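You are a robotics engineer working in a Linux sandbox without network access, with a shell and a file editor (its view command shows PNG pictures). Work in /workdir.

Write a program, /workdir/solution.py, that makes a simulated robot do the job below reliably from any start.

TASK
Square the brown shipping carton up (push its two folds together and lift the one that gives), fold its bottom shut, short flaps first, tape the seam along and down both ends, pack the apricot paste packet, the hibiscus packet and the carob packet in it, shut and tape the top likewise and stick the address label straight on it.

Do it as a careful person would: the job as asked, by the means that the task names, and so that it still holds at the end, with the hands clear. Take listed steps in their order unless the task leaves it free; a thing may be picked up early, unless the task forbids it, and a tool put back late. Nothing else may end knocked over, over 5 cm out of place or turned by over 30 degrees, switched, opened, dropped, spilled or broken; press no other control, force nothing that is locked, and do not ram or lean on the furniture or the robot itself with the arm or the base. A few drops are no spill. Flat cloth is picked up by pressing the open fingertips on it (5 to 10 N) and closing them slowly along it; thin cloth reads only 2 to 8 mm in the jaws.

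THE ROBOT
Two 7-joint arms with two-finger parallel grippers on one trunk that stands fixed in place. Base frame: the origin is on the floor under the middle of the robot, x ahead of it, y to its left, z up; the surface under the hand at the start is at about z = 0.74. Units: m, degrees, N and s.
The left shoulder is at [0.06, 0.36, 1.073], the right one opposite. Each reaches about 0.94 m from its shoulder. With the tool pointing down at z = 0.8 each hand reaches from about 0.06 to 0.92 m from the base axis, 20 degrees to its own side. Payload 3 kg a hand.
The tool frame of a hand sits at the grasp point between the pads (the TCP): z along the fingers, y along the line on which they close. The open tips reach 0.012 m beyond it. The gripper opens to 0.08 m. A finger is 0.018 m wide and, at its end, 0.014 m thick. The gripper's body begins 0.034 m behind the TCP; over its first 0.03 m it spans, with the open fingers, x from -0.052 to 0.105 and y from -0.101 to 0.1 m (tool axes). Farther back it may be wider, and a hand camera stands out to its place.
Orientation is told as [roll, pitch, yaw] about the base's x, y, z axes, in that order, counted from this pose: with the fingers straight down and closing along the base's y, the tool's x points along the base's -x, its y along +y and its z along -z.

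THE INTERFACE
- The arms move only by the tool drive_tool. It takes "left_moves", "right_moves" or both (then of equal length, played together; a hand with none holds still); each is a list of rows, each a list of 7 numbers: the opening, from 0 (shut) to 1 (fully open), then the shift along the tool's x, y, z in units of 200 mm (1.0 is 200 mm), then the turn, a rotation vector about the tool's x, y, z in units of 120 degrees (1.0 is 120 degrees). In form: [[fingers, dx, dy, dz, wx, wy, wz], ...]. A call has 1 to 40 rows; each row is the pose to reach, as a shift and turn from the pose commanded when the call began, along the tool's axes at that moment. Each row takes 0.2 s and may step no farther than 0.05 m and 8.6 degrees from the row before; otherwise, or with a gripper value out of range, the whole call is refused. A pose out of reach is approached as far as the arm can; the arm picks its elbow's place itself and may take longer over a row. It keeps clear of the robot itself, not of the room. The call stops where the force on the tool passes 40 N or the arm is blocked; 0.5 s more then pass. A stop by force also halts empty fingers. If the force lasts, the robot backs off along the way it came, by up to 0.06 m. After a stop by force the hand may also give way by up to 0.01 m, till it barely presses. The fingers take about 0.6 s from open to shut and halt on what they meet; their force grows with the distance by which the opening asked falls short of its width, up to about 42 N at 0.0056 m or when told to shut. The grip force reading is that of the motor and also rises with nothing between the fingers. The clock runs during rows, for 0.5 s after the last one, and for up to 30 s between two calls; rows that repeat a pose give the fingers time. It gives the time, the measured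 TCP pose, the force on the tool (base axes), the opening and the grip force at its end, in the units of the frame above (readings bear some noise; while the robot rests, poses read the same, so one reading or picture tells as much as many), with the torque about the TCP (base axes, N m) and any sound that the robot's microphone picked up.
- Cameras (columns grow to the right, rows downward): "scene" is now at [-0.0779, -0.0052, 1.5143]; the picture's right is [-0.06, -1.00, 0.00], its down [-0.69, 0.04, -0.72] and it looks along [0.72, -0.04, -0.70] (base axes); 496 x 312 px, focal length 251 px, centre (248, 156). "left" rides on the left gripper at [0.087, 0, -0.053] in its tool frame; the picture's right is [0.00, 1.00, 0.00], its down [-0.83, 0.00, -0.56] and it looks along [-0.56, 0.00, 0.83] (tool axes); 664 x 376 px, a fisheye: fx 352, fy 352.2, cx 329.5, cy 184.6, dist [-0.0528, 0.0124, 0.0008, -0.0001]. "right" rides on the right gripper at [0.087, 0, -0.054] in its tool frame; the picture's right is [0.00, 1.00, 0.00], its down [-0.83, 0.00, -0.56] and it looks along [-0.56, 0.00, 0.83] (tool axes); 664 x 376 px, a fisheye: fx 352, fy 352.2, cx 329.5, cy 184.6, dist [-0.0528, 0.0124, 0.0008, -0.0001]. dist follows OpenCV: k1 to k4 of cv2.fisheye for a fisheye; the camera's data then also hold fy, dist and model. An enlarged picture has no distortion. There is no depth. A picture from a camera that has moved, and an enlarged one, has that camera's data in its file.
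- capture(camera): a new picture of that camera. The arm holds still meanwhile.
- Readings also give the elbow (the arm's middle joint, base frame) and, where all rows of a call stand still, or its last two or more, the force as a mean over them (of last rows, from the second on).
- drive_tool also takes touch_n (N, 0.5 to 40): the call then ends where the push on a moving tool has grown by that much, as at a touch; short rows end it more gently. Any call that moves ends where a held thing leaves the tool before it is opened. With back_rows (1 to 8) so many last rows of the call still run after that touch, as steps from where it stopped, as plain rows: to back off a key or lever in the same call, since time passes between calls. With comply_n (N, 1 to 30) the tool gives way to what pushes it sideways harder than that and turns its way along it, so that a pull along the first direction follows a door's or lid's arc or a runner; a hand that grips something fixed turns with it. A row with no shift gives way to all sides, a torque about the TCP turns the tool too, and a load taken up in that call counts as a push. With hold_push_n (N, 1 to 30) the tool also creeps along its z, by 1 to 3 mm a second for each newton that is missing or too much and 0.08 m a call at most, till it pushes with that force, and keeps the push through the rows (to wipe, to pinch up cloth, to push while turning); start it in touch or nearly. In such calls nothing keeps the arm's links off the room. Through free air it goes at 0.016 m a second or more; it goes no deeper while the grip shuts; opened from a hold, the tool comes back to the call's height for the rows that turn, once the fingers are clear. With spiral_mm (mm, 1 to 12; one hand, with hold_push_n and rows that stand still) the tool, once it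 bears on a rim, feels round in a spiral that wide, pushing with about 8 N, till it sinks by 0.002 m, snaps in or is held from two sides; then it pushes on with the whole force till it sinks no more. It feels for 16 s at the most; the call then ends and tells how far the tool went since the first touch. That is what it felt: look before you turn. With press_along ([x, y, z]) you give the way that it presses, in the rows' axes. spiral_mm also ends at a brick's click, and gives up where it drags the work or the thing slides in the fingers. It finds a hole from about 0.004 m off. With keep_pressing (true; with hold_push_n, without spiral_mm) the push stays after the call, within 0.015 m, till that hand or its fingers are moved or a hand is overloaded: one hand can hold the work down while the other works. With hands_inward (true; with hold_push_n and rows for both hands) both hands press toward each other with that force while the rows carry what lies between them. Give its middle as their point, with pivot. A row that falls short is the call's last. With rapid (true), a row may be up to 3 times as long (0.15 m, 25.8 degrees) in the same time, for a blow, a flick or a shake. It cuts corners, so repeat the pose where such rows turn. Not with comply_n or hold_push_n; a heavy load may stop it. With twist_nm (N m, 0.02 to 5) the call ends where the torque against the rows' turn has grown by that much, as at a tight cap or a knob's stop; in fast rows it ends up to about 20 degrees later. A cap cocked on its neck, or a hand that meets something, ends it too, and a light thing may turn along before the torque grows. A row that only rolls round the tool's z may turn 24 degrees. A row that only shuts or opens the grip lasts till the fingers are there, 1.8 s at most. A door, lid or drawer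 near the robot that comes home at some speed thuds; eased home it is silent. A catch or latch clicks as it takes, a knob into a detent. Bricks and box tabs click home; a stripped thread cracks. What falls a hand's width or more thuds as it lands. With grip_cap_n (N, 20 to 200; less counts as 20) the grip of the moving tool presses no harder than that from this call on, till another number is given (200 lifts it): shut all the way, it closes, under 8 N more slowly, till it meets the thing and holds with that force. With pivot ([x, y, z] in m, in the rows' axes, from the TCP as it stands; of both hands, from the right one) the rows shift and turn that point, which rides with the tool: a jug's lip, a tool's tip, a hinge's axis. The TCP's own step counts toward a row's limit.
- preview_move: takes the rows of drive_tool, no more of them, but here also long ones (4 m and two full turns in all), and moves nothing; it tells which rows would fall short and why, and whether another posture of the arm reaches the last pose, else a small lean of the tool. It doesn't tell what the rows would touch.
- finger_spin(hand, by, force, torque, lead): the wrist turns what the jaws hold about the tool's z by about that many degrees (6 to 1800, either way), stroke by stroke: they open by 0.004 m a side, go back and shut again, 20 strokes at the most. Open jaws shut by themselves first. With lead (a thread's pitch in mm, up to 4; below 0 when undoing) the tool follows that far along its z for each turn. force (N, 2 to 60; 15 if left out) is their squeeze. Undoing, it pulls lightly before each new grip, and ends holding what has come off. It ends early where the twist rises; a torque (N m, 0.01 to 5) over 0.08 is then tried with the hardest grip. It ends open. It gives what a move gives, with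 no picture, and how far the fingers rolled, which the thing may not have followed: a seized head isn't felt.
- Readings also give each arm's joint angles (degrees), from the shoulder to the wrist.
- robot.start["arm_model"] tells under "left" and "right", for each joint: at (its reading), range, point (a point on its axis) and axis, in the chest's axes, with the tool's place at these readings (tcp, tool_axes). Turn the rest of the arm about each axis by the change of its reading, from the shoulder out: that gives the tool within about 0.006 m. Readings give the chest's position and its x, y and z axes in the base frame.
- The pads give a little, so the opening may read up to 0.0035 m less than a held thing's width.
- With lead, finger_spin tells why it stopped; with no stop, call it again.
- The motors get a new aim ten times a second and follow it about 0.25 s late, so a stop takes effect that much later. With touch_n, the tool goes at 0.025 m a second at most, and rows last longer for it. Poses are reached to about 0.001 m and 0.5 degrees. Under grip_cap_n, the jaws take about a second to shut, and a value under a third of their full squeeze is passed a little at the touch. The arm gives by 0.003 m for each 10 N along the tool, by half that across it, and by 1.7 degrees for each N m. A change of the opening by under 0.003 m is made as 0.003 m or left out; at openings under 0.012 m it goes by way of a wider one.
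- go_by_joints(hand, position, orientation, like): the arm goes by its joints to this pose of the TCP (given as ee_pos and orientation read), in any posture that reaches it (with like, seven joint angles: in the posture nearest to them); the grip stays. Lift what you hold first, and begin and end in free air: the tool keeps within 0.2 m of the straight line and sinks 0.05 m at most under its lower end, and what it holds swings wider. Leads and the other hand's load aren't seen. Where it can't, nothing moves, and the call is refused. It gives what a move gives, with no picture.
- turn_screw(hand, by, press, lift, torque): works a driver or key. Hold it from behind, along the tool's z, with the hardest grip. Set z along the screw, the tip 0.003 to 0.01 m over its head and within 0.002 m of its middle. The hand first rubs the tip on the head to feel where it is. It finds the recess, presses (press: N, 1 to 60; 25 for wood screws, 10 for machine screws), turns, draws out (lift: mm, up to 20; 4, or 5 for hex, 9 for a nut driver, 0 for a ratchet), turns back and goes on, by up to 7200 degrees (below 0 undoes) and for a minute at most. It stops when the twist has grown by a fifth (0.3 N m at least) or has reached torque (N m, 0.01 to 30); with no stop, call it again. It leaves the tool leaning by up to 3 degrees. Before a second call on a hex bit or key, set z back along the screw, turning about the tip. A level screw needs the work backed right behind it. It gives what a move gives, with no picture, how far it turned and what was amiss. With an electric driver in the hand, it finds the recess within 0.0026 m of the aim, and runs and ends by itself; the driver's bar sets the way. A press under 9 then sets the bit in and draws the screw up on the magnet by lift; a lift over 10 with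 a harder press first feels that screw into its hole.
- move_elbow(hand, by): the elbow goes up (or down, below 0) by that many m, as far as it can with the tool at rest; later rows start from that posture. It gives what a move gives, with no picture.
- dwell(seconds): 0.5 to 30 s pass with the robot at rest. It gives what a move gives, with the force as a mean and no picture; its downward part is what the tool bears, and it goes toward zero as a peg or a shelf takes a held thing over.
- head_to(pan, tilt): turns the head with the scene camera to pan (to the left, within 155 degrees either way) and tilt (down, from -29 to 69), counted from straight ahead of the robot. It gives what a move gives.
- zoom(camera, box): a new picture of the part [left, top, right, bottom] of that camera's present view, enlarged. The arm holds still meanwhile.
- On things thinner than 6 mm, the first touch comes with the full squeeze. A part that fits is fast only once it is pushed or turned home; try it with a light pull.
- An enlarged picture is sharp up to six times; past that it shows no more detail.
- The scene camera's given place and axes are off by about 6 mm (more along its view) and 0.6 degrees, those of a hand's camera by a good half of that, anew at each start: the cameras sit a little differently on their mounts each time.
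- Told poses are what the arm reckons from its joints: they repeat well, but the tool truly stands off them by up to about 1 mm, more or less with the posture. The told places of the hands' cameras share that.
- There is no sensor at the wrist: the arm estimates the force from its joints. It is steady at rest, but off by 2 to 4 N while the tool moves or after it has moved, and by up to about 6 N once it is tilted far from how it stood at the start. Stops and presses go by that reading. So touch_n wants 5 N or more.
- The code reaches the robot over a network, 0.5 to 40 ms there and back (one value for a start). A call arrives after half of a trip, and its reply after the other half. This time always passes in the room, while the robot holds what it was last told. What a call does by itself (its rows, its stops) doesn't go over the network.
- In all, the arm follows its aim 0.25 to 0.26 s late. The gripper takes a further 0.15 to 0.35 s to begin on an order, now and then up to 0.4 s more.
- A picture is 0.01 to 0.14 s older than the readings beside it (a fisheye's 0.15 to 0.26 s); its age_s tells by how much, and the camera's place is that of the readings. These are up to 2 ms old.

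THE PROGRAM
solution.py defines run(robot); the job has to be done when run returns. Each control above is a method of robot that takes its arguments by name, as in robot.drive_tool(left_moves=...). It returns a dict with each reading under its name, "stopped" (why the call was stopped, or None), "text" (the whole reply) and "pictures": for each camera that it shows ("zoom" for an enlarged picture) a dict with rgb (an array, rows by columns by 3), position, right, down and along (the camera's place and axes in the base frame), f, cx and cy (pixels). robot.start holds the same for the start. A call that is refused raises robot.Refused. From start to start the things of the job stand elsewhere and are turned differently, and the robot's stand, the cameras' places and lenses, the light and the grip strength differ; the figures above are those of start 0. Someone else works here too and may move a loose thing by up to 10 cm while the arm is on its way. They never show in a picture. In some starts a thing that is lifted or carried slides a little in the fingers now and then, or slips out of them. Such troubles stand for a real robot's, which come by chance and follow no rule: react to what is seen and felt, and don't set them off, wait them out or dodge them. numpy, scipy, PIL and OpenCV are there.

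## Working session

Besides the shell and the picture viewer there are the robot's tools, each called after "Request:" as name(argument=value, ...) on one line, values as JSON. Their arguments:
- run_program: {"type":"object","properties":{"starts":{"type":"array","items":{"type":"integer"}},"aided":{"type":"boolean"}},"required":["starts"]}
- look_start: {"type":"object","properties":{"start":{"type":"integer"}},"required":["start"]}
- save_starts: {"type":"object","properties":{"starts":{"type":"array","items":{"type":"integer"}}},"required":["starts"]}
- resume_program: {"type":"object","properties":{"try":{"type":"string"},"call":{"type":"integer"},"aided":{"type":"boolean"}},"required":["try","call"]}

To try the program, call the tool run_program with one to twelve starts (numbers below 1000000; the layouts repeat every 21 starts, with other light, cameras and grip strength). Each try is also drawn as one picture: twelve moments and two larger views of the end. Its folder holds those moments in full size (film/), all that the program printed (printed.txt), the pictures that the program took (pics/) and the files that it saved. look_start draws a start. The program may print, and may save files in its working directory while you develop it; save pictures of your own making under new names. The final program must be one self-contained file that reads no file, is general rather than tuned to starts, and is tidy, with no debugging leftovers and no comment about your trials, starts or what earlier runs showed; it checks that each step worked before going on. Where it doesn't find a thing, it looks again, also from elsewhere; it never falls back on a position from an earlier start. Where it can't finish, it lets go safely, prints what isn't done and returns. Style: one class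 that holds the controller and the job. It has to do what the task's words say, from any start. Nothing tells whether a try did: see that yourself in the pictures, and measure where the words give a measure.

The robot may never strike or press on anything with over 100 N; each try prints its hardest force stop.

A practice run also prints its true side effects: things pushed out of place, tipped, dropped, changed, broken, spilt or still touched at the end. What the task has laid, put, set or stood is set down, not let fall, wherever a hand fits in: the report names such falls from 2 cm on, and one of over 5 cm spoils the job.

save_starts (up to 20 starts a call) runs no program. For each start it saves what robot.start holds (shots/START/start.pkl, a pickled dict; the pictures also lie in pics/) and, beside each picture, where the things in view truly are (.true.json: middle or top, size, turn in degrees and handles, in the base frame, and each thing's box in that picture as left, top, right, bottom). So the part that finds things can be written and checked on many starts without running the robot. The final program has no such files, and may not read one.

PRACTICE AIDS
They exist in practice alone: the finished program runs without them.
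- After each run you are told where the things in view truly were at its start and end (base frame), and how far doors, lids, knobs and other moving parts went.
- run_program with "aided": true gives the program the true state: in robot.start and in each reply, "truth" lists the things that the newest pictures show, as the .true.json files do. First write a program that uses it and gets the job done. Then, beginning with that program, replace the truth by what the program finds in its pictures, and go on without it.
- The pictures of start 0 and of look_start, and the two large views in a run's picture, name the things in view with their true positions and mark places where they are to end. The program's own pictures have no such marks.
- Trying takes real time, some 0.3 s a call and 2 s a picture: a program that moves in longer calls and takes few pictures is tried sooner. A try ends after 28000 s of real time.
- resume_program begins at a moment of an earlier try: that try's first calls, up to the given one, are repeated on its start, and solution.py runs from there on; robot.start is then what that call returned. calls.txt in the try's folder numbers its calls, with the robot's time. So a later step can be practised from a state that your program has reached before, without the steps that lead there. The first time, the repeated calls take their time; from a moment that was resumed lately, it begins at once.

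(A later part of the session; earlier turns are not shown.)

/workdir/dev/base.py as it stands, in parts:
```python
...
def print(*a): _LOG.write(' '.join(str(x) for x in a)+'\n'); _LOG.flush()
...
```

```bash
cd /workdir && cat src/a_geo.py src/a_see.py
```

```text
import contextlib
import functools
import itertools
import math

import cv2
import numpy as np
from scipy.optimize import minimize
from scipy.spatial.transform import Rotation

X, Y, Z = np.eye(3)
TOOL_DOWN = np.diag([-1.0, 1.0, -1.0])
HANDS = ("left", "right")
SHOULDER = {"left": np.array([0.06, 0.36, 1.073]), "right": np.array([0.06, -0.36, 1.073])}
MIRROR = {"left": np.array([1.0, 1, 1]), "right": np.array([1.0, -1, 1])}
JOINT_LOW = np.array([-164.0, -99, -164, 30, -164, -33, -209])
JOINT_HIGH = np.array([164.0, 99, 164, 174, 164, 179, 119])


def vec(*values):
    return np.array(values, float)


def sin(deg):
    return math.sin(math.radians(deg))


def cos(deg):
    return math.cos(math.radians(deg))


def unit(v):
    return v / math.hypot(*v)


def heading(deg):
    return vec(cos(deg), sin(deg), 0)


def yaw_of(v):
    return math.degrees(math.atan2(v[1], v[0]))


def wrap(deg, period=360):
    return (deg + period / 2) % period - period / 2


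def left_of(v):
    return vec(-v[1], v[0], 0)


def flat(v):
    return vec(v[0], v[1], 0)


def turn(axis, deg):
    return cv2.Rodrigues(axis * (math.radians(deg) / math.hypot(*axis)))[0]


def axes(z, x):
    """Tool axes with the fingers along z and the camera towards x."""
    z = unit(z)
    x = unit(x - z * (x @ z))
    return np.column_stack([x, np.cross(z, x), z])


def leaning(d, deg, camera=1):
    """Fingers down and leaning towards d, side by side across d; camera on the side of d or opposite."""
    return axes(d * sin(deg) - Z * cos(deg), camera * (d * cos(deg) + Z * sin(deg)))


def placing(point, R, tool_point):
    """The pose with axes R that brings a point of the tool to a point of the room."""
    return np.asarray(point, float) - R @ np.asarray(tool_point, float), R


def beads(a, b, count, radius):
    """Spheres on a line, as rows of x, y, z, radius."""
    return vec(*a, radius) + np.arange(count)[:, None] / (count - 1) * vec(*np.subtract(b, a), 0)


PALM = np.vstack([beads((0, -0.077, -0.06), (0, 0.077, -0.06), 5, 0.03), beads((0, 0, -0.11), (0, 0, -0.25), 4, 0.05),
                  beads((0.04, 0, -0.07), (0.087, 0, -0.055), 2, 0.022), (-0.04, 0, -0.057, 0.02)])


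def fingers(jaws):
    return np.array([(0, side * (0.04 * jaws + y), z, radius) for side in (-1, 1)
                     for y, z, radius in ((0.007, 0.002, 0.011), (0.013, -0.014, 0.013), (0.019, -0.03, 0.016))])


def links(q):
    """Axes of the left arm's upper arm, forearm and its bowed end, and the places of its elbow and wrist."""
    upper = turn(Z, -q[0]) @ turn(Y, q[1]) @ turn(Z, -q[2])
    lower = upper @ turn(Y, q[3])
    elbow = SHOULDER["left"] + upper @ vec(0.0825, 0, 0.316)
    return upper, lower, lower @ turn(Z, -q[4]), elbow, elbow + lower @ vec(-0.0825, 0, 0.384)


def forward(hand, q):
    """The tool pose at the given joint angles."""
    bow, wrist = links(q)[2::2]
    flange, mirror = bow @ turn(Y, q[5]), MIRROR[hand]
    return (wrist + flange @ vec(-0.088, 0, 0.207)) * mirror, mirror[:, None] * (flange @ turn(Z, -q[6])) * mirror


def postures(hand, p, R):
    """All joint solutions of a tool pose, sampled along the last joint: angles, elbow tilts, elbows, wrists, forearm ends."""
    mirror = MIRROR[hand]
    p, R, shoulder = p * mirror, mirror[:, None] * R * mirror, SHOULDER["left"]
    q7 = np.radians(np.tile(np.arange(JOINT_LOW[6] + 2, JOINT_HIGH[6], 3.0), 2))
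    branch = np.repeat([1.0, -1.0], len(q7) // 2)
    x6, z6 = np.outer(np.cos(q7), R[:, 0]) + np.outer(np.sin(q7), R[:, 1]), R[:, 2]
    d = p - 0.207 * z6 + 0.088 * x6 - shoulder
    upper, lower = math.hypot(0.316, 0.0825), math.hypot(0.384, 0.0825)
    crank = math.atan2(0.0825, 0.316)
    with np.errstate(invalid="ignore", divide="ignore"):
        q4 = np.arccos(((d * d).sum(1) - upper ** 2 - lower ** 2) / (2 * upper * lower))
        q4 += crank + math.atan2(0.0825, 0.384)
        dx, dz = upper * np.sin(crank - q4) - 0.0825, upper * np.cos(crank - q4) + 0.384
        along, side = d @ z6, (d * x6).sum(1)
        q6 = branch * np.arccos(dz / np.hypot(along, side)) - np.arctan2(side, along)
        c6, s6, c4, s4 = (f(a)[:, None] for a in (q6, q4) for f in (np.cos, np.sin))
        z4, x5 = c6 * z6 - s6 * x6, c6 * x6 + s6 * z6
        x4 = (d - dz[:, None] * z4) / dx[:, None]
        y4 = np.cross(z4, x4)
        q5 = np.arctan2(-(x5 * y4).sum(1), (x5 * x4).sum(1))
        z3, x3 = c4 * z4 - s4 * x4, c4 * x4 + s4 * z4
        sign = np.where(y4[:, 1] * z3[:, 0] - y4[:, 0] * z3[:, 1] < 0, -1.0, 1.0)
        q2, q1 = sign * np.arccos(z3[:, 2]), np.arctan2(-sign * z3[:, 1], sign * z3[:, 0])
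        y2 = np.column_stack([np.sin(q1), np.cos(q1), 0 * q1])
        q3 = np.arctan2(-(x3 * y2).sum(1), (x3 * np.cross(y2, z3)).sum(1))
        q = np.degrees(np.column_stack([q1, q2, q3, q4, q5, q6, q7]))
        q[:, 5] = wrap(q[:, 5] - 73) + 73
        ok = ((q > JOINT_LOW) & (q < JOINT_HIGH)).all(1)
        elbow = shoulder + 0.316 * z3 + 0.0825 * x3
        level = np.cross(Z, d)
        tilt = np.degrees(np.arccos(np.clip((y4 * level).sum(1) / np.linalg.norm(level, axis=1), -1, 1)))
    wrist = (d + shoulder)[ok]
    return q[ok], tilt[ok], elbow[ok] * mirror, wrist * mirror, (wrist - 0.08 * np.cross(z6, x6[ok])) * mirror


def strains(q, tilt):
    """How awkward postures are: elbow swung out, joints near their ends, arm stretched, wrist straight."""
    room = np.minimum(q - JOINT_LOW, JOINT_HIGH - q)
    return ((tilt / 45) ** 2 + (np.clip(1 - room / vec(20, 20, 20, 25, 20, 20, 25), 0, 1) ** 2).sum(1) * 2
            + np.clip(1 - q[:, 5] / 25, 0, 2) ** 2 + (q[:, 0] / 150) ** 2 + (q[:, 2] / 90) ** 2)


def spheres(hand, q, jaws):
    """The arm and its hand at the given joint angles, as rows of x, y, z, radius."""
    upper, lower, bow, elbow, wrist = links(q)
    inner = -bow[:, 1]
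    arm = np.vstack([beads(SHOULDER["left"], elbow, 4, 0.07), beads(elbow - 0.06 * upper[:, 1], elbow + 0.06 * upper[:, 1], 2, 0.057),
                     beads(elbow, wrist - 0.24 * lower[:, 2], 3, 0.06), beads(wrist, wrist + 0.08 * inner, 2, 0.052),
                     beads(wrist - 0.18 * lower[:, 2] + 0.05 * inner, wrist - 0.05 * lower[:, 2] + 0.09 * inner, 3, 0.037)])
    return np.vstack([arm * (*MIRROR[hand], 1), carried(np.vstack([PALM, fingers(jaws)]), *forward(hand, q))])


def carried(balls, p, R):
    return np.column_stack([p + balls[:, :3] @ R.T, balls[:, 3]])


def gap(a, b):
    return (np.linalg.norm(a[:, None, :3] - b[:, :3], axis=2) - a[:, 3:] - b[:, 3]).min()


def clearances(balls, blocks):
    """The least distance of spheres from each block: rows of x, y, yaw, middle and half sizes, as for block()."""
    dx, dy, up = balls[:, :1] - blocks[:, 0], balls[:, 1:2] - blocks[:, 1], balls[:, 2:3] - TABLE + 0 * blocks[:, 0]
    c, s = np.cos(np.radians(blocks[:, 2])), np.sin(np.radians(blocks[:, 2]))
    outside = abs(np.dstack([c * dx + s * dy, c * dy - s * dx, up]) - blocks[:, 3:6]) - blocks[:, 6:]
    return (np.linalg.norm(np.maximum(outside, 0), axis=2) + np.minimum(outside.max(2), 0) - balls[:, 3:]).min(0)


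TABLE, TABLE_WIDTH, TABLE_DEPTH, WORK_DEPTH = 0.74, 1.25, 0.85, 0.46
HALF_LONG, HALF_WIDE, WALL, FLAP, BOARD = 0.105, 0.07, 0.101, 0.07, 0.0035
HALF_FLAT, HALF_TUBE = HALF_LONG + HALF_WIDE, WALL / 2 + FLAP
LABEL_LONG, LABEL_WIDE, FEEDER, TRAY = 0.114, 0.076, 0.075, 0.004
CUBE = np.array([(x, y, z) for x in (-1, 1) for y in (-1, 1) for z in (-1, 1)], float)

# Colours as log(red / green), log(blue / green) and log(brightness), each counted from the table's own.
PALETTE = {"table": [(0, 0, 0), (0, -0.02, -0.6)],
           "grey": [(0.15, 0.08, -0.15), (0.15, 0.07, 0.5)],
           "dark": [(0.09, 0.15, -0.75), (0.12, 0.05, -1.4)],
           "brown": [(0.36, -0.26, -0.1), (0.5, -0.5, -0.2), (0.48, -0.3, -0.8)],
           "orange": [(0.64, -1.1, -0.4), (0.62, -0.85, -0.45)],
           "red": [(1.35, -0.1, -0.6), (1.0, 0.12, -0.5)]}


def project(picture, points):
    d = points - picture["position"]
    x, y, z = d @ picture["right"], d @ picture["down"], d @ picture["along"]
    scale = 1 / np.maximum(z, 1e-3)
    if picture.get("model") == "fisheye":
        r = np.hypot(x, y) + 1e-9
        angle = np.arctan2(r, z)
        scale = angle * np.polyval([*picture["dist"][::-1], 1], angle ** 2) / r
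    return np.stack([picture["cx"] + picture["f"] * x * scale, picture["cy"] + picture.get("fy", picture["f"]) * y * scale], -1)


def tints(rgb):
    logs = np.log(cv2.GaussianBlur(rgb.astype(np.float32), (0, 0), 0.9) + 5)
    return np.dstack([logs[..., 0] - logs[..., 1], logs[..., 2] - logs[..., 1], logs.mean(2)])


def table_tint(picture):
    """The table is the largest greenish surface in view."""
    pixels = tints(picture["rgb"]).reshape(-1, 3)
    pixels = pixels[(pixels[:, 2] > 3.6) & (pixels[:, 1] < 0.15)]
    tint = np.median(pixels[pixels[:, 0] < np.percentile(pixels[:, 0], 4)], 0)
    for _ in range(4):
        tint = np.median(pixels[np.hypot(*(pixels - tint)[:, :2].T) < 0.07], 0)
    return tint


def chart(picture, tint, blind, table, centre, span, pitch, blur=0.1):
    """A picture redrawn on the level plane through centre: for each colour +1 where it shows, -1 where another does,
    and 0 where nothing is seen, the spheres in blind are in the way or the view passes in front of the table."""
    steps, eye = np.arange(-span, span, pitch), np.asarray(picture["position"])
    points = centre + steps[None, :, None] * X + steps[:, None, None] * Y
    pixels = project(picture, points).astype(np.float32)
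    seen = cv2.remap(np.ones(picture["rgb"].shape[:2], np.float32), pixels, None, cv2.INTER_NEAREST)
    rays = (points - eye) / np.linalg.norm(points - eye, axis=2, keepdims=True)
    for *ball, radius in blind:
        seen[rays @ (ball - eye) > math.sqrt(max(1e-6, (ball - eye) @ (ball - eye) - radius ** 2))] = 0
    if table is not None:
        seen[(eye + rays * (TABLE - eye[2]) / rays[..., 2:] - table) @ heading(table[2]) < -0.01] = 0
    shades = cv2.remap(tints(picture["rgb"]), pixels, None, cv2.INTER_LINEAR) - np.float32(tint)
    apart = {colour: np.min([np.linalg.norm((shades - np.float32(sample)) * np.float32((1, 1, 0.3)), axis=2)
                             for sample in samples], 0) for colour, samples in PALETTE.items()}
    best, second = np.sort(list(apart.values()), 0)[:2]
    view = {colour: seen * cv2.GaussianBlur(np.tanh((np.where(d > best, best, second) - d) / 0.06), (0, 0), blur) for colour, d in apart.items()}
    view["pale"] = -np.maximum(view["dark"], view["table"])
    view["card"] = np.maximum(view["brown"], view["orange"])
    view["table"] = np.maximum(view["table"], -0.1)
    view["crack"] = seen * np.maximum(0, cv2.GaussianBlur(shades[..., 2], (0, 0), 0.006 / pitch) - shades[..., 2])
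    return {"eye": eye, "corner": centre - (span, span, 0), "pitch": pitch, "seen": seen, **view}


def stencils(view, parts):
    """For each colour the pixels of a chart that convex parts (colour, corners) cover; later parts hide earlier ones."""
    canvas, colours = np.zeros(view["seen"].shape, np.uint8), list(dict(parts))
    for colour, corners in parts:
        rays = corners - view["eye"]
        cast = view["eye"] - view["corner"] + rays * ((view["corner"][2] - view["eye"][2]) / rays[:, 2:])
        outline = cv2.convexHull(np.round(cast[:, :2] * 16 / view["pitch"]).astype(np.int32))
        cv2.fillConvexPoly(canvas, outline, 1 + colours.index(colour), shift=4)
    return {colour: (canvas == 1 + k).view(np.uint8) for k, colour in enumerate(colours)}


def agreement(views, parts):
    """The area over which the charts show the parts' colours, less that over which they show others."""
    return sum(cv2.mean(view[colour], mask)[0] * cv2.countNonZero(mask) * view["pitch"] ** 2
               for view in views for colour, mask in stencils(view, parts).items())


def likeness(views, parts):
    """1 where the parts show in their colours and those end at their edges, 0 or less where they don't show."""
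    score = seen = whole = 0
    for view in views:
        rim = np.ones((1 + 2 * round(0.01 / view["pitch"]),) * 2, np.uint8)
        for colour, mask in stencils(view, parts).items():
            inside, around = mask > 0, cv2.dilate(mask, rim) > mask
            score += view[colour][inside].sum() - (view[colour] + view["seen"])[around].sum() * inside.sum() / max(1, around.sum())
            seen += view["seen"][inside].sum()
            whole += inside.sum() / len(views)
    return score / max(seen, 0.6 * whole, 1)


def descend(cost, guess, steps, tries=400):
    """The values near a guess at which a cost is least."""
    steps = np.asarray(steps, float)
    for scale in (1, 0.4):
        simplex = np.vstack([guess, guess + scale * np.diag(steps)]) / steps
        guess = steps * minimize(lambda values: cost(*values * steps), simplex[0], method="Nelder-Mead",
                                 options={"initial_simplex": simplex, "xatol": 0.02, "fatol": 1e9, "maxfev": tries}).x
    return guess


def fit(views, model, guess, steps=(0.01, 0.01, 5, 12, 12)):
    return descend(lambda *values: -agreement(views, model(*values)), vec(*guess), steps[:len(guess)])


def search(views, model, colour, size, allowed, yaws=range(0, 360, 10), extra=()):
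    """Fits of a model to the likeliest patches of a colour that are about size across; allowed(x, y) tells where."""
    def turned(x, y, *_):
        return max(((x, y, yaw, *extra) for yaw in yaws), key=lambda seed: agreement(views, model(*seed)))

    pitch, corner = views[0]["pitch"], views[0]["corner"]
    patches = np.maximum(sum(view[colour] for view in views) / np.maximum(1, sum(view["seen"] for view in views)), 0)
    patches = cv2.GaussianBlur(patches, (0, 0), size / pitch / 3) - cv2.GaussianBlur(patches, (0, 0), size / pitch)
    rows, columns = np.nonzero((patches == cv2.dilate(patches, np.ones((9, 9)))) & (patches > 0.03))
    peaks = [corner[:2] + pitch * vec(columns[k], rows[k]) for k in np.argsort(-patches[rows, columns])]
    seeds = [turned(*peak) for peak in [peak for peak in peaks if allowed(*peak)][:8]]
    seeds.sort(key=lambda seed: -likeness(views, model(*seed)))
    return [fit(views, model, turned(*fit(views, model, seed))) for seed in seeds[:3]]


def block(x, y, yaw, middle, half):
    """Corners of a block whose middle is given in the frame that stands on the table at x, y, turned by yaw."""
    return vec(x, y, TABLE) + (CUBE * half + middle) @ turn(Z, yaw).T


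def outline(place, half):
    """Points round a rectangle just over the table, as spheres of no size."""
    corners = block(*place, (0, 0, 0.01), (*half, 0))[[0, 2, 6, 4]]
    return np.vstack([beads(a, b, 9, 0) for a, b in zip(corners, np.roll(corners, 1, 0))])


def disc(x, y, radius, low, high):
    return np.array([(x + radius * cos(a), y + radius * sin(a), TABLE + z) for a in range(0, 360, 20) for z in (low, high)])


def table_model(x, y, yaw):
    """x, y: the middle of the front edge; yaw: from there to the back."""
    return [("table", block(x, y, yaw, (TABLE_DEPTH / 2, 0, -0.01), (TABLE_DEPTH / 2, TABLE_WIDTH / 2, 0.01)))]


def flat_model(x, y, yaw, raised_mm=0.0):
    return [("brown", block(x, y, yaw, (0, 0, 0.006 + raised_mm / 1000), (*half, 0.006)))
            for half in ((HALF_FLAT, WALL / 2), (HALF_FLAT - 0.005, HALF_TUBE - 0.001))]


def slots_model(x, y, yaw):
    """The slots between the upper layer's flaps: they lie nearer to the fold that stays on the table."""
    return [("crack", block(x, y, yaw, (HALF_WIDE - HALF_LONG, side * 0.085, 0.011), (0.007, 0.03, 0))) for side in (-1, 1)]


def run_in(angle):
    """How far the fold that stays down is pushed along the table while the short walls rise by angle."""
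    return min(0.08, 2 * HALF_WIDE * (1 - cos(angle)))


def tube_model(x, y, yaw, angle):
    """x, y, yaw: the place of the flat carton from which the tube would have been raised."""
    angle = min(angle, 120)
    bottom = block(x, y, yaw, (run_in(angle) - HALF_WIDE, 0, 0), (HALF_LONG + 0.002, HALF_TUBE - 0.001, 0))
    return [("brown", np.vstack([bottom, bottom + 2 * HALF_WIDE * (heading(yaw) * cos(angle) + Z * sin(angle)) + 2 * BOARD * Z]))]


def box_model(rim):
    """The carton standing up to rim, its short and long flaps bent inwards from upright by so many degrees."""
    def model(x, y, yaw, short, long):
        half_height = (rim - TABLE) / 2
        parts = [block(x, y, yaw, (0, 0, half_height), (HALF_LONG + BOARD, HALF_WIDE + BOARD, half_height))]
        for side in range(4):
            half, width, bend = (HALF_WIDE, HALF_LONG, long) if side % 2 else (HALF_LONG, HALF_WIDE, short)
            out = heading(yaw + 90 * side)
            up = Z * cos(bend) - out * sin(bend)
            parts.append(vec(x, y, rim) + out * (half + BOARD / 2) + up * FLAP / 2
                         + CUBE @ [up * FLAP / 2, left_of(out) * width, np.cross(up, left_of(out)) * BOARD / 2])
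        return [("card", part) for part in parts]
    return model


def gun_model(x, y, yaw):
    """x, y: the middle of the roll; yaw: from the handle to the head."""
    return [("red", block(x, y, yaw, (-0.126, -0.022, 0.029), (0.064, 0.011, 0.015))),
            ("orange", disc(x, y, 0.053, 0.005, 0.053)), ("red", disc(x, y, 0.036, 0.056, 0.058))]


def label_model(x, y, yaw):
    """x, y: the middle of the label; yaw: from its free end to the feeder's back."""
    return [("dark", block(x, y, yaw, (0.028, 0, FEEDER / 2), (0.052, 0.056, FEEDER / 2))),
            ("pale", block(x, y, yaw, (0.003, 0, FEEDER), (LABEL_LONG / 2 + 0.003, LABEL_WIDE / 2 + 0.002, 0)))]


def packet_model(colour, length, width, height):
    return lambda x, y, yaw: [(colour, block(x, y, yaw, (0, 0, TRAY + height / 2), (length / 2, width / 2, height / 2)))]


LIKE = 0.25

PACKETS = {"apricot paste packet": ("orange", 0.112, 0.052, 0.03), "hibiscus packet": ("red", 0.1, 0.052, 0.04),
           "carob packet": ("brown", 0.09, 0.05, 0.036)}

# For each thing its model and the colour, size and height of the patch that gives it away.
THINGS = {"carton": (flat_model, "brown", 0.25, 0.01), "label": (label_model, "grey", 0.08, FEEDER), "tape gun": (gun_model, "red", 0.07, 0.058),
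          **{name: (packet_model(colour, *size), colour, 0.06, size[2]) for name, (colour, *size) in PACKETS.items()}}

# The blocks that things take up.
BULK = {"label": [(0.028, 0, 0, 0.057, 0.06, FEEDER), (0, 0, FEEDER, 0.057, 0.042, 0)], "tray": [(0, 0, 0, 0.135, 0.075, 0.012)],
        "tape gun": [(0.03, -0.008, 0, 0.087, 0.062, 0.058), (-0.12, -0.022, 0, 0.07, 0.011, 0.044)],
        **{name: [(0, 0, 0, length / 2, width / 2, TRAY + height)] for name, (_, length, width, height) in PACKETS.items()}}
```

```bash
cd /workdir && cat dev/dbg.py dev/sum.sh dev/lg.sh dev/tp.sh; ls runs/060_start0 runs/060_start0/pics | head -60; ls dev
```

```text
# ---- development helpers
import sys, pickle, copy, traceback
_LOG=open('log.txt','w')
def log(*a): _LOG.write(' '.join(str(x) for x in a)+'\n'); _LOG.flush()
def truth(out): return {t['name'].replace('brown shipping carton','C').strip():t for t in out.get('truth',[])}
def fmt(a,k=1,n=0): return '['+' '.join('%.*f'%(n,x*k) for x in a)+']'
def where():
    f=sys._getframe(); names=[]
    while f:
        n=f.f_code.co_name
        if n not in ('where','f','<module>','<listcomp>','<genexpr>','<lambda>','<dictcomp>','run','drive','move'): names.append(n)
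        if n=='drive': break
        f=f.f_back
    return '.'.join(names[::-1])
def true_place(T,name):
    k={'carton':'C','label':'address label','tape gun':'red tape gun'}.get(name,name)
    if k not in T: return None
    c=vec(*T[k]['centre']); y=T[k]['yaw']; a=heading(y)
    if name=='carton': c=c+0.07*a
    if name=='label': y+=90
    if name=='tape gun': c=c+0.037*a+0.006*left_of(a)
    return vec(c[0],c[1],y)
class Spy:
    def __init__(s,r): s.r=r; s.start=r.start; s.Refused=r.Refused; s.n=0; s.T=truth(r.start)
    def __getattr__(s,name):
        def f(**kw):
            s.n+=1
            try: o=getattr(s.r,name)(**kw)
            except s.Refused as e: log('#%d'%s.n,where(),name,'REFUSED',str(e)[:200]); raise
            s.T.update(truth(o)); T=truth(o); line='#%d t%.0f %s %s'%(s.n,o.get('time',-1),where(),name[:2])
            for h in HANDS:
                if h+'_moves' in kw or kw.get('hand')==h: line+=' | %s%s F%s T%s o%.1f q%s'%(h[0].upper(),fmt(o[h+'_ee_pos'],1000),fmt(o[h+'_wrist_force']),fmt(o[h+'_torque'],1,2),1000*o[h+'_opening'],fmt(o[h+'_joint angles']))
            line+=' || '+' '.join('%s=%.0f'%(''.join(w[0] for w in n.split()[1:]),t['now']) for n,t in sorted(T.items()) if 'now' in t and abs(t['now'])>1.5 and 'back wall' not in n)
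            if 'C' in T: line+=' C%s y%.0f t%s'%(fmt(T['C']['centre'],1000),T['C']['yaw'],T['C']['tilt'])
            if 'left_opening' in o and o['left_grip_force']>8 and o['left_opening']>0.01:
                Rh=Rotation.from_euler('xyz',o['left_orientation'],degrees=True).as_matrix()@TOOL_DOWN
                for n,t in T.items():
                    d=Rh.T@(vec(*t.get('centre',(0,0,0)))-o['left_ee_pos'])
                    if (n=='red tape gun' and np.linalg.norm(d)<0.12) or (n.endswith('packet') and np.linalg.norm(d)<0.04): line+=' HELD '+n[:5]+fmt(d,1000)+'g%.0f'%o['left_grip_force']
            log(line)
            note=[l[:200] for l in o['text'].split('\n') if name in('drive_tool','go_by_joints','dwell') and not l.startswith(('left_','right_','time','chest','head','truth','left joints','right joints','stops so far'))]
            if note: log('   NOTE',s.n,note)
            return o
        return f
class Dev(Job):
    def __init__(s,robot): super().__init__(Spy(robot)); s.k=0; s.dump=[]
    def shoot(s,camera,corners=None):
        shot=super().shoot(camera,corners); s.k+=1
        pickle.dump({'n':s.robot.n,'camera':camera,'where':where(),'tint':shot[1],'blind':shot[2],'skew':s.skew,'T':s.robot.T,'table':s.table,'places':dict(s.places),'rim':s.rim,'box':s.box,'bends':s.bends},open('shot%03d.pkl'%s.robot.n,'wb')); return shot
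    def spot(s,name,shot,centre,span,pitch):
        like,p=super().spot(name,shot,centre,span,pitch); t=true_place(s.robot.T,name)
        log('   SPOT',name,'%.2f'%like,p is not None and fmt(p*(1000,1000,1)),'err',None if t is None or p is None else fmt((*1000*(p-t)[:2],wrap(p[2]-t[2],180)))); return like,p
    def see_carton(s,model,*guess):
        global likeness
        keep=likeness
        def spy(*a): s.like=keep(*a); return s.like
        likeness=spy
        try: v=super().see_carton(model,*guess)
        finally: likeness=keep
        T=s.robot.T; t=None
        if 'C' in T:
            c=flat(T['C']['centre']); u=heading(T['C']['yaw']); n=left_of(u)
            t=c+0.07*u if model is flat_model else c+u*(0.07-run_in(v[3])) if model is tube_model else c+n*0.0718*np.sign(n@(flat(v[:3])-c))
        log('   SEE',model.__name__,'%.2f'%s.like,fmt(v[:2],1000),fmt(v[2:]),'err',t is not None and fmt((*1000*(v[:2]-t[:2]),wrap(v[2]-T['C']['yaw'],180)),1,1)); return v
    def measure_flat(s):
        super().measure_flat(); t=true_place(s.robot.T,'carton'); p=s.places['carton']
        log('   FLAT',fmt(p*(1000,1000,1)),'skew',fmt(s.skew[1]+s.skew[0]@flat(p)-flat(p),1000,1),'%.1f'%yaw_of(s.skew[0][:,0]),'err',t is not None and fmt((*1000*(p-t)[:2],wrap(p[2]-t[2])),1,1))
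    def best_place(s,costs,yaws):
        p=super().best_place(costs,yaws); log('   PLAN',costs.__name__,fmt(p*(1000,1000,1)),fmt(costs(p),1,1)); return p
    KEEP=('homes','aim','tint','places','parks','load','table','head','bench','dock','box','bends','skew','rim','taped')
    def back_off(s):
        try: super().back_off()
        except Exception as e: log('BACKOFF FAILED',repr(e)); raise
    def drive(s,first=0,last=99,tries=2):
        class Stop(Exception): pass
        def wrapped(k,what,step):
            n=[0]
            def f():
                if not n[0]: pickle.dump({'n':s.robot.n,'time':s.state['time'],**{a:copy.deepcopy(getattr(s,a)) for a in s.KEEP}},open('state%02d.pkl'%k,'wb'))
                n[0]+=1; log('STEP',k,what,'at call',s.robot.n,'t=%.0f'%s.state['time'])
                try: step()
                except (RuntimeError,s.robot.Refused) as e:
                    log('FAILED',k,repr(e),'|',' < '.join('%s:%d'%(f.name,f.lineno) for f in traceback.extract_tb(e.__traceback__)[::-1]))
                    if n[0]>=tries: print('GAVE UP',k,what,e); raise Stop
                    raise
            return what,f
        steps=[wrapped(k,*x) for k,x in list(enumerate(s.steps()))[first:last]]; s.steps=lambda:list(steps)
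        try: s.work(); log('DONE t=%.0f'%s.state['time'])
        except Stop: pass
#!/bin/bash
# sum.sh run-prefix [pattern]
for d in /workdir/runs/$1*; do echo "== $(basename $d)"; grep -h "${2:-FAILED\|NOTE\|DONE\|FLAT}" $d/log.txt | cut -c1-${3:-220}; done
#!/bin/bash
# lg.sh run from to : calls from..to without pictures, joint angles kept only with Q=1
awk -v a=$2 -v b=${3:-9999} '/^#/{n=substr($1,2)+0} n>=a && n<=b' /workdir/runs/$1/log.txt | grep -v " dw ||.*shoot\|shoot.* dw\| ca ||\| zo ||" | sed 's/see_carton.see_carton/see/; s/^\(\S* \S* \)[a-z_]*\./\1/' | if [ -z "$Q" ]; then sed 's/ q\[[^]]*\]//g'; else cat; fi | if [ -z "$T" ]; then sed 's/ T\[[^]]*\]//g'; else cat; fi | cut -c1-260
#!/bin/bash
# tp.sh run from to : compact log with torques
T=1 /workdir/dev/lg.sh $1 $2 $3 | grep -v "swing_to\|rise" | sed 's/ || .*C\[/ C[/; s/run_tape.//; s/press_//; s/ dr |//; s/ t90//; s/HELD red t/G/; s/^\(#[0-9]*\) t[0-9]*/\1/' | cut -c1-${W:-150}
runs/060_start0:
calls.txt
film
film.png
log.txt
pics
printed.txt
shot261.pkl
shot266.pkl
shot282.pkl
shot287.pkl
shot303.pkl
shot314.pkl
shot315.pkl
shot329.pkl
shot346.pkl
shot362.pkl
shot372.pkl
solution.py
state12.pkl
state13.pkl
state14.pkl
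state15.pkl

runs/060_start0/pics:
306_zoom.json
306_zoom.png
311_left.json
311_left.png
328_zoom.json
328_zoom.png
333_left.json
333_left.png
350_zoom.json
350_zoom.png
362_zoom.json
362_zoom.png
363_zoom.json
363_zoom.png
378_zoom.json
378_zoom.png
396_zoom.json
396_zoom.png
413_zoom.json
413_zoom.png
423_zoom.json
423_zoom.png
base.py
dbg.py
e1.py
e2.py
e3.py
e4.py
e5.py
e6.py
e7.py
e8.py
e9.py
ed.py
f1.py
f10.py
f11.py
f2.py
f3.py
f4.py
f5.py
f6.py
f7.py
f8.py
f9.py
kin.py
last.sh
lay.py
lg.sh
mk.sh
model.py
mont.py
out.sh
sum.sh
t1.py
t10.py
t11.py
t12.py
t13.py
t14.py
t15.py
t16.py
t17.py
t18.py
t19.py
t2.py
t20.py
t21.py
t22.py
t23.py
t24.py
t25.py
t26.py
t27.py
t28.py
t29.py
t3.py
t30.py
t31.py
t32.py
t33.py
t34.py
t4.py
t40.py
t41.py
t42.py
t43.py
t44.py
t5.py
t6.py
t7.py
t8.py
t9.py
tp.sh
v0.py
v1.py
v2.py
vis.py
```

```bash
cd /workdir && dev/lg.sh 060_start0 300 350 | cut -c1-240; echo; dev/lg.sh 061_start4 1 9999 | grep -n "STEP\|FAILED" 
```

```text
#300 t606 attempt.fold_short_flaps.bring.see_box.park.rise dr | L[692 -16 1071] F[-1 -0 -2] o61.1 || bbf=90 btf=-50 fbf=90 ftf=-48 lbf=90 ltf=-49 lw=87 rtf=-49 rw=87 C[760 -70 792] y-94 t90
#301 t609 attempt.fold_short_flaps.bring.see_box.park.swing_to go | L[603 136 1129] F[-1 -2 -1] o61.1 || bbf=90 btf=-50 ftf=-48 lbf=90 ltf=-49 lw=87 rtf=-49 rw=87 C[760 -70 792] y-94 t90
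#302 t611 attempt.fold_short_flaps.bring.see_box.park.swing_to go | L[465 252 1122] F[0 -1 0] o61.1 || btf=-50 ltf=-49 rtf=-49 rw=87 C[760 -70 792] y-94 t90
   SEE model 0.67 [682 -73] [87 -50 -48] err [-5.9 -7.9 1.4]
#304 t614 attempt.fold_short_flaps.approach.swing_to go | L[692 125 1070] F[-0 0 -1] o61.1 || bbf=90 btf=-50 fbf=90 ftf=-48 lbf=90 ltf=-49 lw=87 rtf=-49 C[760 -70 792] y-94 t90
#305 t616 attempt.fold_short_flaps.approach.swing_to go | R[673 -271 1070] F[-1 -1 -1] o48.1 || btf=-50 ftf=-48 lbf=90 ltf=-49 lw=87 rbf=90 rtf=-49 rw=87 C[760 -70 792] y-94 t90
#306 t618 attempt.fold_short_flaps.approach dr | L[691 126 869] F[0 -2 1] o28.7 | R[674 -270 869] F[-0 -1 0] o16.1 || btf=-50 ftf=-48 lbf=90 ltf=-49 lw=87 rbf=90 rtf=-49 rw=87 C[760 -80 792] y-94 t90
#307 t624 attempt.fold_short_flaps dr | L[688 49 815] F[2 -8 12] o80.0 | R[678 -196 810] F[0 3 0] o80.0 || bbf=90 btf=-50 fbf=90 lbf=90 ltf=141 lw=87 rbf=90 rtf=130 rw=87 C[760 -82 792] y-94 t90
#308 t635 attempt.fold_short_flaps.wait dw || bbf=90 btf=-50 fbf=90 lbf=90 ltf=141 lw=87 rbf=90 rtf=131 rw=87 C[760 -82 792] y-94 t90
#309 t637 attempt.fold_short_flaps dr | L[689 46 876] F[1 0 -0] o80.0 | R[677 -191 876] F[-1 -1 -2] o79.9 || bbf=90 btf=-49 ftf=-48 lbf=90 ltf=85 lw=87 rbf=90 rtf=79 rw=87 C[760 -79 792] y-94 t90
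#310 t638 attempt.fold_short_flaps dr | L[690 101 936] F[-0 0 -1] o80.0 | R[675 -245 936] F[-0 0 -0] o79.9 || btf=-49 ftf=-48 lbf=90 ltf=85 lw=87 rbf=90 rtf=79 rw=87 C[760 -79 792] y-94 t90
#311 t639 attempt.fold_short_flaps.see_box.park.rise dr | L[690 100 1069] F[0 -0 -2] o80.0 | R[676 -246 1070] F[-1 1 -1] o79.9 || btf=-49 ftf=-48 lbf=90 ltf=85 lw=87 rbf=90 rtf=79 rw=87 C[760 -79 792] y-94 t90
#312 t641 attempt.fold_short_flaps.see_box.park.swing_to go | L[466 251 1122] F[1 -1 1] o80.0 || bbf=90 btf=-49 fbf=90 ftf=-48 ltf=85 rbf=90 rtf=79 rw=87 C[760 -79 792] y-94 t90
#313 t643 attempt.fold_short_flaps.see_box.park.swing_to go | R[473 -288 1123] F[0 0 -2] o79.9 || btf=-49 ltf=85 rtf=79 rw=87 C[760 -79 792] y-94 t90
   SEE model 0.69 [686 -82] [88 96 -54] err [-2.7 -8.1 1.7]
STEP 15 fold the top's long flaps at call 314 t=643
   SEE model 0.69 [685 -82] [87 101 -53] err [-3.2 -8.4 1.3]
#316 t646 attempt.fold_long_flaps.bring.approach.swing_to go | R[585 -124 1104] F[-1 -2 -1] o79.9 || bbf=90 btf=-49 fbf=90 ftf=-48 ltf=85 lw=87 rbf=90 rtf=79 rw=87 C[760 -79 792] y-94 t90
#317 t648 attempt.fold_long_flaps.bring.approach.swing_to go | R[632 -96 1070] F[1 -2 -2] o79.9 || bbf=90 btf=-49 fbf=90 ftf=-48 ltf=85 lw=87 rbf=90 rtf=79 rw=87 C[760 -79 792] y-94 t90
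#318 t649 attempt.fold_long_flaps.bring.approach.swing_to go | R[532 -75 1070] F[0 -2 -2] o79.9 || bbf=90 btf=-49 ftf=-48 lbf=90 ltf=85 lw=87 rbf=90 rtf=79 rw=87 C[760 -79 792] y-94 t90
#319 t651 attempt.fold_long_flaps.bring.approach dr | R[533 -76 904] F[1 -1 -2] o47.9 || bbf=90 btf=-49 fbf=90 lbf=90 ltf=85 lw=87 rbf=90 rtf=79 rw=87 C[760 -79 792] y-94 t90
#320 t652 attempt.fold_long_flaps.bring dr | R[569 -78 878] F[0 -2 -2] o47.9 || bbf=90 btf=-49 fbf=90 lbf=90 ltf=85 lw=87 rbf=90 rtf=79 rw=87 C[760 -79 792] y-94 t90
#321 t655 attempt.fold_long_flaps.bring dr | R[569 -78 878] F[0 -2 -2] o3.1 || bbf=90 btf=-53 fbf=90 lbf=90 ltf=85 lw=87 rbf=90 rtf=79 rw=87 C[760 -79 792] y-94 t90
#322 t660 attempt.fold_long_flaps.bring dr | R[729 -67 878] F[-1 0 0] o3.1 || bbf=90 btf=-53 fbf=90 lbf=90 ltf=85 lw=87 rbf=90 rtf=79 rw=87 C[648 106 792] y22 t90
#323 t662 attempt.fold_long_flaps.bring dr | R[729 -67 878] F[-1 -0 -1] o40.1 || bbf=90 btf=-50 fbf=90 lbf=90 ltf=85 lw=87 rbf=90 rtf=79 rw=87 C[648 106 792] y22 t90
#324 t664 attempt.fold_long_flaps.bring dr | R[748 -112 913] F[-1 -0 -1] o40.1 || bbf=90 btf=-50 fbf=90 lbf=90 ltf=85 lw=87 rbf=90 rtf=79 rw=87 C[648 106 792] y22 t90
#325 t666 attempt.fold_long_flaps.bring.see_box.park.rise dr | R[747 -111 1070] F[-1 -1 -2] o40.1 || bbf=90 btf=-50 ftf=-48 lbf=90 ltf=85 lw=87 rbf=90 rtf=79 rw=87 C[648 106 792] y22 t90
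#326 t667 attempt.fold_long_flaps.bring.see_box.park.swing_to go | R[722 -307 1083] F[-0 -1 -1] o40.1 || btf=-50 ftf=-48 ltf=85 lw=87 rtf=79 C[648 106 792] y22 t90
#327 t670 attempt.fold_long_flaps.bring.see_box.park.swing_to go | R[588 -301 1085] F[-0 -1 -0] o40.1 || btf=-50 ftf=-48 ltf=85 lw=87 rtf=79 C[648 106 792] y22 t90
#328 t671 attempt.fold_long_flaps.bring.see_box.park.swing_to go | R[473 -287 1123] F[-0 0 -0] o40.1 || btf=-50 ftf=-48 ltf=85 lw=87 rtf=79 C[648 106 792] y22 t90
   SEE model 0.54 [676 39] [20 121 -49] err [1.0 -0.7 -1.6]
#330 t674 attempt.fold_long_flaps.approach.swing_to go | L[528 201 1098] F[0 0 0] o80.0 || btf=-50 fbf=90 ftf=-48 lbf=90 ltf=85 lw=87 rtf=79 rw=87 C[648 106 792] y22 t90
#331 t676 attempt.fold_long_flaps.approach.swing_to go | L[600 196 1069] F[-0 -0 -0] o80.0 || btf=-50 fbf=90 ftf=-48 lbf=90 ltf=85 lw=87 rbf=90 rtf=79 rw=87 C[648 106 792] y22 t90
#332 t678 attempt.fold_long_flaps.approach.swing_to go | R[616 -200 1127] F[-1 -0 -1] o40.1 || btf=-50 fbf=90 ftf=-48 lbf=90 ltf=85 lw=87 rbf=90 rtf=79 rw=87 C[648 106 792] y22 t90
#333 t680 attempt.fold_long_flaps.approach.swing_to go | R[732 -112 1070] F[-1 -1 -1] o40.1 || bbf=90 btf=-50 fbf=90 ftf=-48 lbf=90 ltf=85 lw=87 rtf=79 rw=87 C[648 106 792] y22 t90
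#334 t682 attempt.fold_long_flaps.approach dr | L[620 190 872] F[2 1 -0] o56.0 | R[732 -112 872] F[-2 0 -1] o56.1 || bbf=90 btf=-50 fbf=90 ftf=-48 lbf=90 ltf=85 lw=87 rtf=79 rw=87 C[648 106 792] y22 t90
#335 t686 attempt.fold_long_flaps dr | L[656 108 895] F[-3 4 2] o56.0 | R[705 -32 897] F[1 -5 1] o56.1 || bbf=90 btf=7 fbf=90 ftf=24 lbf=90 ltf=86 lw=88 rtf=79 rw=88 C[656 113 792] y20 t90
   NOTE 335 ['stopped in row 19 (left hand): the force on the tool passed its limit at 49 N (the readings are from after the stop); the commanded pose is now the measured one']
FAILED 15 RuntimeError('stopped in row 19 (left hand): the force on the tool passed its limit at 49 N (the readings are from after the stop); the commanded pose is now the measured one') | move:597 < fold_long_flaps:1075 < f:1406
#336 t688 attempt.back_off.back_off.wait dw || bbf=90 btf=7 fbf=90 ftf=24 lbf=90 ltf=86 lw=88 rtf=79 rw=88 C[656 113 792] y20 t90
#337 t690 attempt.back_off.back_off dr | R[705 -31 915] F[0 -1 -3] o56.1 || bbf=90 btf=7 fbf=90 ftf=24 lbf=90 ltf=86 lw=88 rtf=79 rw=88 C[656 113 792] y20 t90
#338 t691 attempt.back_off.back_off dr | L[656 107 894] F[-0 2 1] o56.0 || bbf=90 btf=7 fbf=90 ftf=25 lbf=90 ltf=86 lw=88 rtf=80 rw=88 C[656 112 792] y20 t90
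#339 t692 attempt.back_off.back_off dr | L[650 124 917] F[1 -1 -1] o56.0 || bbf=90 btf=7 fbf=90 ftf=5 lbf=90 ltf=85 lw=88 rtf=79 rw=88 C[656 113 792] y20 t90
#340 t693 attempt.back_off.back_off dr | R[705 -32 915] F[0 -1 -2] o56.1 || bbf=90 btf=7 fbf=90 ftf=5 lbf=90 ltf=85 lw=88 rtf=79 rw=88 C[656 113 792] y20 t90
#341 t695 attempt.back_off.back_off dr | R[712 -48 939] F[0 0 -1] o56.1 || btf=-7 fbf=90 ftf=5 lbf=90 ltf=85 lw=88 rbf=90 rtf=79 rw=88 C[656 113 792] y20 t90
#342 t696 attempt.back_off.back_off.park.rise dr | L[650 124 1068] F[1 0 -1] o56.0 | R[712 -50 1068] F[-1 -1 -2] o56.1 || bbf=90 btf=-7 fbf=90 ftf=5 lbf=90 ltf=85 lw=88 rtf=79 rw=88 C[656 113 792] y20 t90
#343 t699 attempt.back_off.back_off.park.swing_to go | L[466 252 1124] F[-0 0 0] o56.0 || bbf=90 btf=-7 ftf=5 lbf=90 ltf=85 lw=88 rbf=90 rtf=79 rw=88 C[656 113 792] y20 t90
#344 t701 attempt.back_off.back_off.park.swing_to go | R[608 -171 1124] F[-0 -0 -0] o56.1 || bbf=90 btf=-7 ftf=5 lbf=90 ltf=85 lw=88 rtf=79 C[656 113 792] y20 t90
#345 t703 attempt.back_off.back_off.park.swing_to go | R[473 -287 1123] F[-0 0 -1] o56.1 || btf=-7 ftf=5 ltf=85 lw=88 rtf=79 C[656 113 792] y20 t90
STEP 15 fold the top's long flaps at call 345 t=703
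   SEE model 0.51 [680 43] [19 87 -6] err [-0.8 -2.7 -1.0]
#347 t707 attempt.fold_long_flaps.approach.swing_to go | L[627 195 1070] F[1 0 -1] o56.0 || btf=-7 fbf=90 ftf=5 lbf=90 ltf=85 lw=88 rbf=90 rtf=79 rw=88 C[656 113 792] y20 t90
#348 t709 attempt.fold_long_flaps.approach.swing_to go | R[617 -201 1128] F[-2 -0 -1] o56.1 || btf=-7 fbf=90 ftf=5 lbf=90 ltf=85 lw=88 rbf=90 rtf=79 rw=88 C[656 113 792] y20 t90
#349 t711 attempt.fold_long_flaps.approach.swing_to go | R[732 -109 1070] F[-1 -0 -1] o56.1 || bbf=90 btf=-7 fbf=90 ftf=5 lbf=90 ltf=85 lw=88 rtf=79 rw=88 C[656 113 792] y20 t90
#350 t713 attempt.fold_long_flaps.approach dr | L[628 195 873] F[1 0 -1] o56.0 | R[732 -108 872] F[-2 -1 -0] o56.1 || bbf=90 btf=-7 fbf=90 ftf=5 lbf=90 ltf=85 lw=88 rtf=79 rw=88 C[656 113 792] y20 t90

21:STEP 14 fold the top's short flaps at call 316 t=665
38:STEP 15 fold the top's long flaps at call 332 t=705
61:FAILED 15 RuntimeError('stopped in row 19 (right hand): the force on the tool passed its limit at 46 N (the readings are from after the stop); the commanded pose is now the measured one') | move:597 < fold_long_flaps:1075 < f:1406
72:STEP 15 fold the top's long flaps at call 363 t=770
80:FAILED 15 RuntimeError('stopped in row 19 (right hand): the force on the tool passed its limit at 49 N (the readings are from after the stop); the commanded pose is now the measured one') | move:597 < fold_long_flaps:1075 < f:1406
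91:STEP 15 fold the top's long flaps at call 379 t=801
110:FAILED 15 RuntimeError('stopped in row 19 (right hand): the force on the tool passed its limit at 50 N (the readings are from after the stop); the commanded pose is now the measured one') | move:597 < fold_long_flaps:1075 < f:1406
```

```bash
cd /workdir && cat dev/mont.py; python3 - <<'P'
from PIL import Image
ims=[Image.open('runs/060_start0/pics/%s_zoom.png'%n).convert('RGB') for n in (350,362,363,378)]
print([i.size for i in ims])
W=max(i.size[0] for i in ims);H=max(i.size[1] for i in ims)
o=Image.new('RGB',(2*W,2*H))
for k,i in enumerate(ims): o.paste(i,((k%2)*W,(k//2)*H))
o.save('tmp/a.png')
P
```

```text
import sys
from PIL import Image, ImageDraw
# mont.py out cols scale files...
out,cols,sc=sys.argv[1],int(sys.argv[2]),float(sys.argv[3])
ims=[Image.open(f).convert('RGB') for f in sys.argv[4:]]
W=int(max(i.size[0] for i in ims)*sc); H=int(max(i.size[1] for i in ims)*sc)
m=Image.new('RGB',(W*cols,H*((len(ims)+cols-1)//cols)))
for k,(i,f) in enumerate(zip(ims,sys.argv[4:])):
    i=i.resize((int(i.size[0]*sc),int(i.size[1]*sc)),Image.LANCZOS)
    ImageDraw.Draw(i).text((3,3),f.split('/')[-1],fill=(255,255,0))
    m.paste(i,((k%cols)*W,(k//cols)*H))
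m.save(out)
[(496, 312), (496, 312), (496, 312), (496, 312)]
```

View /workdir/tmp/a.png

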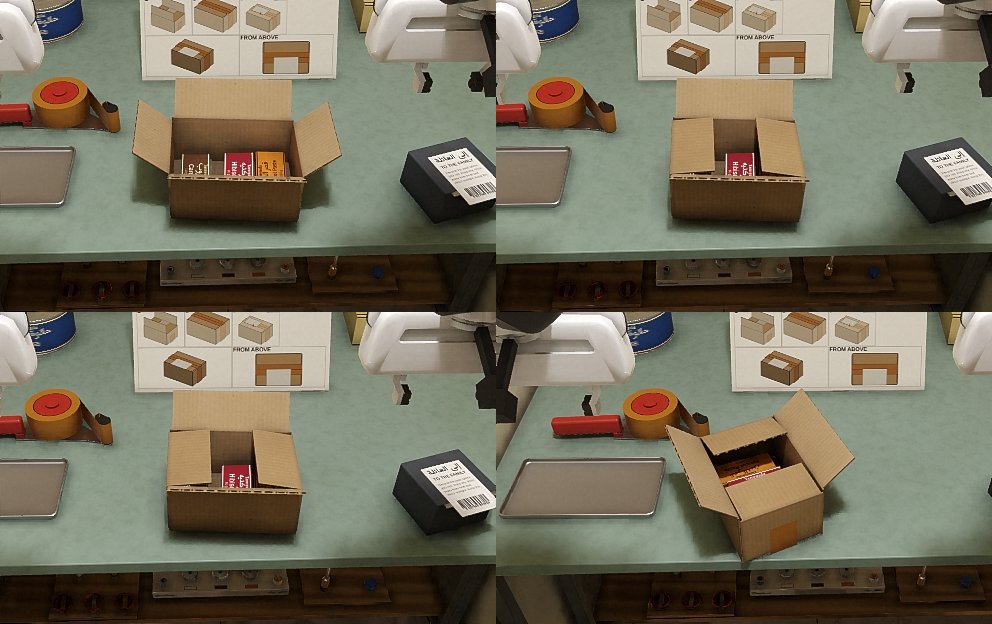

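```bash
cd /workdir && dev/lg.sh 061_start4 316 356 | grep -v "swing_to\|rise" | cut -c1-220; ls old; tail -30 runs/060_start0/printed.txt
```

```text
#316 t665 attempt.pack dr | L[604 396 1008] F[1 0 -2] o60.4 || bbf=90 btf=-49 fbf=90 ftf=-49 lbf=90 ltf=-50 lw=87 rbf=90 rtf=-50 rw=87 C[664 336 792] y-93 t90
STEP 14 fold the top's short flaps at call 316 t=665
   SEE model 0.59 [593 335] [87 -52 -46] err [0.5 -4.4 0.5]
#323 t678 attempt.fold_short_flaps.approach dr | L[603 534 869] F[-0 -1 -2] o16.2 | R[584 138 869] F[0 0 -1] o15.8 || bbf=90 btf=-49 fbf=90 ftf=-49 lbf=90 ltf=-50 lw=87 rbf=90 rtf=-50 rw=87 C[664 336 792] y-93 t90
#324 t685 attempt.fold_short_flaps dr | L[600 461 810] F[2 -5 -0] o80.1 | R[588 212 814] F[2 7 5] o80.1 || bbf=90 btf=-49 fbf=90 ftf=-49 lbf=90 ltf=132 lw=87 rbf=90 rtf=150 rw=87 C[665 345 792] y-93 t90
#325 t695 attempt.fold_short_flaps.wait dw || bbf=90 btf=-49 fbf=90 ftf=-49 lbf=90 ltf=132 lw=87 rbf=90 rtf=150 rw=87 C[665 345 792] y-93 t90
#326 t697 attempt.fold_short_flaps dr | L[599 455 876] F[-1 1 -2] o79.9 | R[588 218 877] F[1 -1 -1] o80.1 || bbf=90 btf=-49 fbf=90 ftf=-49 lbf=90 ltf=79 lw=87 rbf=90 rtf=90 rw=87 C[665 340 792] y-94 t90
#327 t698 attempt.fold_short_flaps dr | L[601 510 938] F[-1 -0 -1] o79.9 | R[585 163 936] F[0 0 -0] o80.1 || bbf=90 btf=-49 fbf=90 ftf=-49 lbf=90 ltf=79 lw=87 rbf=90 rtf=90 rw=87 C[665 340 792] y-94 t90
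   SEE model 0.67 [595 340] [87 83 -46] err [1.7 -4.5 1.3]
STEP 15 fold the top's long flaps at call 332 t=705
   SEE model 0.68 [595 340] [88 87 -46] err [2.0 -5.0 1.6]
#337 t716 attempt.fold_long_flaps.bring.approach dr | L[452 346 916] F[-2 0 -1] o47.9 || bbf=90 btf=-49 fbf=90 ftf=-49 lbf=90 ltf=79 lw=87 rbf=90 rtf=90 rw=87 C[665 340 792] y-94 t90
#338 t717 attempt.fold_long_flaps.bring dr | L[484 345 884] F[-0 1 -1] o47.9 || bbf=90 btf=-49 fbf=90 ftf=-49 lbf=90 ltf=79 lw=87 rbf=90 rtf=90 rw=87 C[665 340 792] y-94 t90
#339 t720 attempt.fold_long_flaps.bring dr | L[484 344 884] F[1 0 -2] o3.2 || bbf=90 btf=-46 fbf=90 ftf=-49 lbf=90 ltf=79 lw=87 rbf=90 rtf=90 rw=87 C[666 340 793] y-94 t89
#340 t725 attempt.fold_long_flaps.bring dr | L[599 231 885] F[-0 2 -1] o3.2 || bbf=90 btf=-46 fbf=90 lbf=90 ltf=79 lw=87 rbf=90 rtf=90 rw=87 C[566 409 792] y8 t89
#341 t727 attempt.fold_long_flaps.bring dr | L[600 232 886] F[1 2 0] o40.1 || bbf=90 btf=-44 fbf=90 lbf=90 ltf=79 lw=87 rbf=90 rtf=90 rw=87 C[567 409 792] y9 t90
#342 t729 attempt.fold_long_flaps.bring dr | L[607 189 926] F[2 1 1] o40.1 || bbf=90 btf=-44 ftf=-49 lbf=90 ltf=79 lw=87 rbf=90 rtf=90 rw=87 C[567 409 792] y9 t90
   SEE model 0.71 [579 339] [9 104 -46] err [0.8 0.7 -0.0]
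#352 t748 attempt.fold_long_flaps.approach dr | L[554 498 872] F[-1 -1 -3] o56.3 | R[605 180 872] F[0 -0 -1] o55.9 || bbf=90 btf=-44 fbf=90 ftf=-49 ltf=79 lw=87 rbf=90 rtf=90 rw=87 C[567 409 792] y9 t90
#353 t753 attempt.fold_long_flaps dr | L[570 414 896] F[-2 5 0] o56.3 | R[596 268 895] F[-0 -6 -0] o56.3 || bbf=90 btf=29 fbf=90 ltf=79 lw=87 rbf=90 rtf=90 rw=87 C[571 399 792] y10 t90
   NOTE 353 ['stopped in row 19 (right hand): the force on the tool passed its limit at 46 N (the readings are from after the stop); the commanded pose is now the measured one']
FAILED 15 RuntimeError('stopped in row 19 (right hand): the force on the tool passed its limit at 46 N (the readings are from after the stop); the commanded pose is now the measured one') | move:597 < fold_long_flaps:107
#354 t755 attempt.back_off.back_off.wait dw || bbf=90 btf=30 fbf=90 ltf=80 lw=87 rbf=90 rtf=90 rw=87 C[571 399 792] y10 t90
#355 t756 attempt.back_off.back_off dr | R[595 269 914] F[1 -2 -2] o55.9 || bbf=90 btf=23 fbf=90 lbf=90 ltf=80 lw=87 rtf=90 rw=87 C[571 398 792] y10 t90
#356 t758 attempt.back_off.back_off dr | L[570 413 895] F[-1 3 -1] o56.3 || bbf=90 btf=23 fbf=90 lbf=90 ltf=80 lw=87 rtf=90 rw=87 C[571 398 793] y10 t90
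a_geo.py
a_see.py
b_move.py
c_steps.py
Could not fold the top's long flaps: stopped in row 19 (left hand): the force on the tool passed its limit at 49 N (the readings are from after the stop); the commanded pose is now the measured one
Could not fold the top's long flaps: stopped in row 19 (left hand): the force on the tool passed its limit at 47 N (the readings are from after the stop); the commanded pose is now the measured one
GAVE UP 15 fold the top's long flaps stopped in row 19 (left hand): the force on the tool passed its limit at 51 N (the readings are from after the stop); the commanded pose is now the measured one
```

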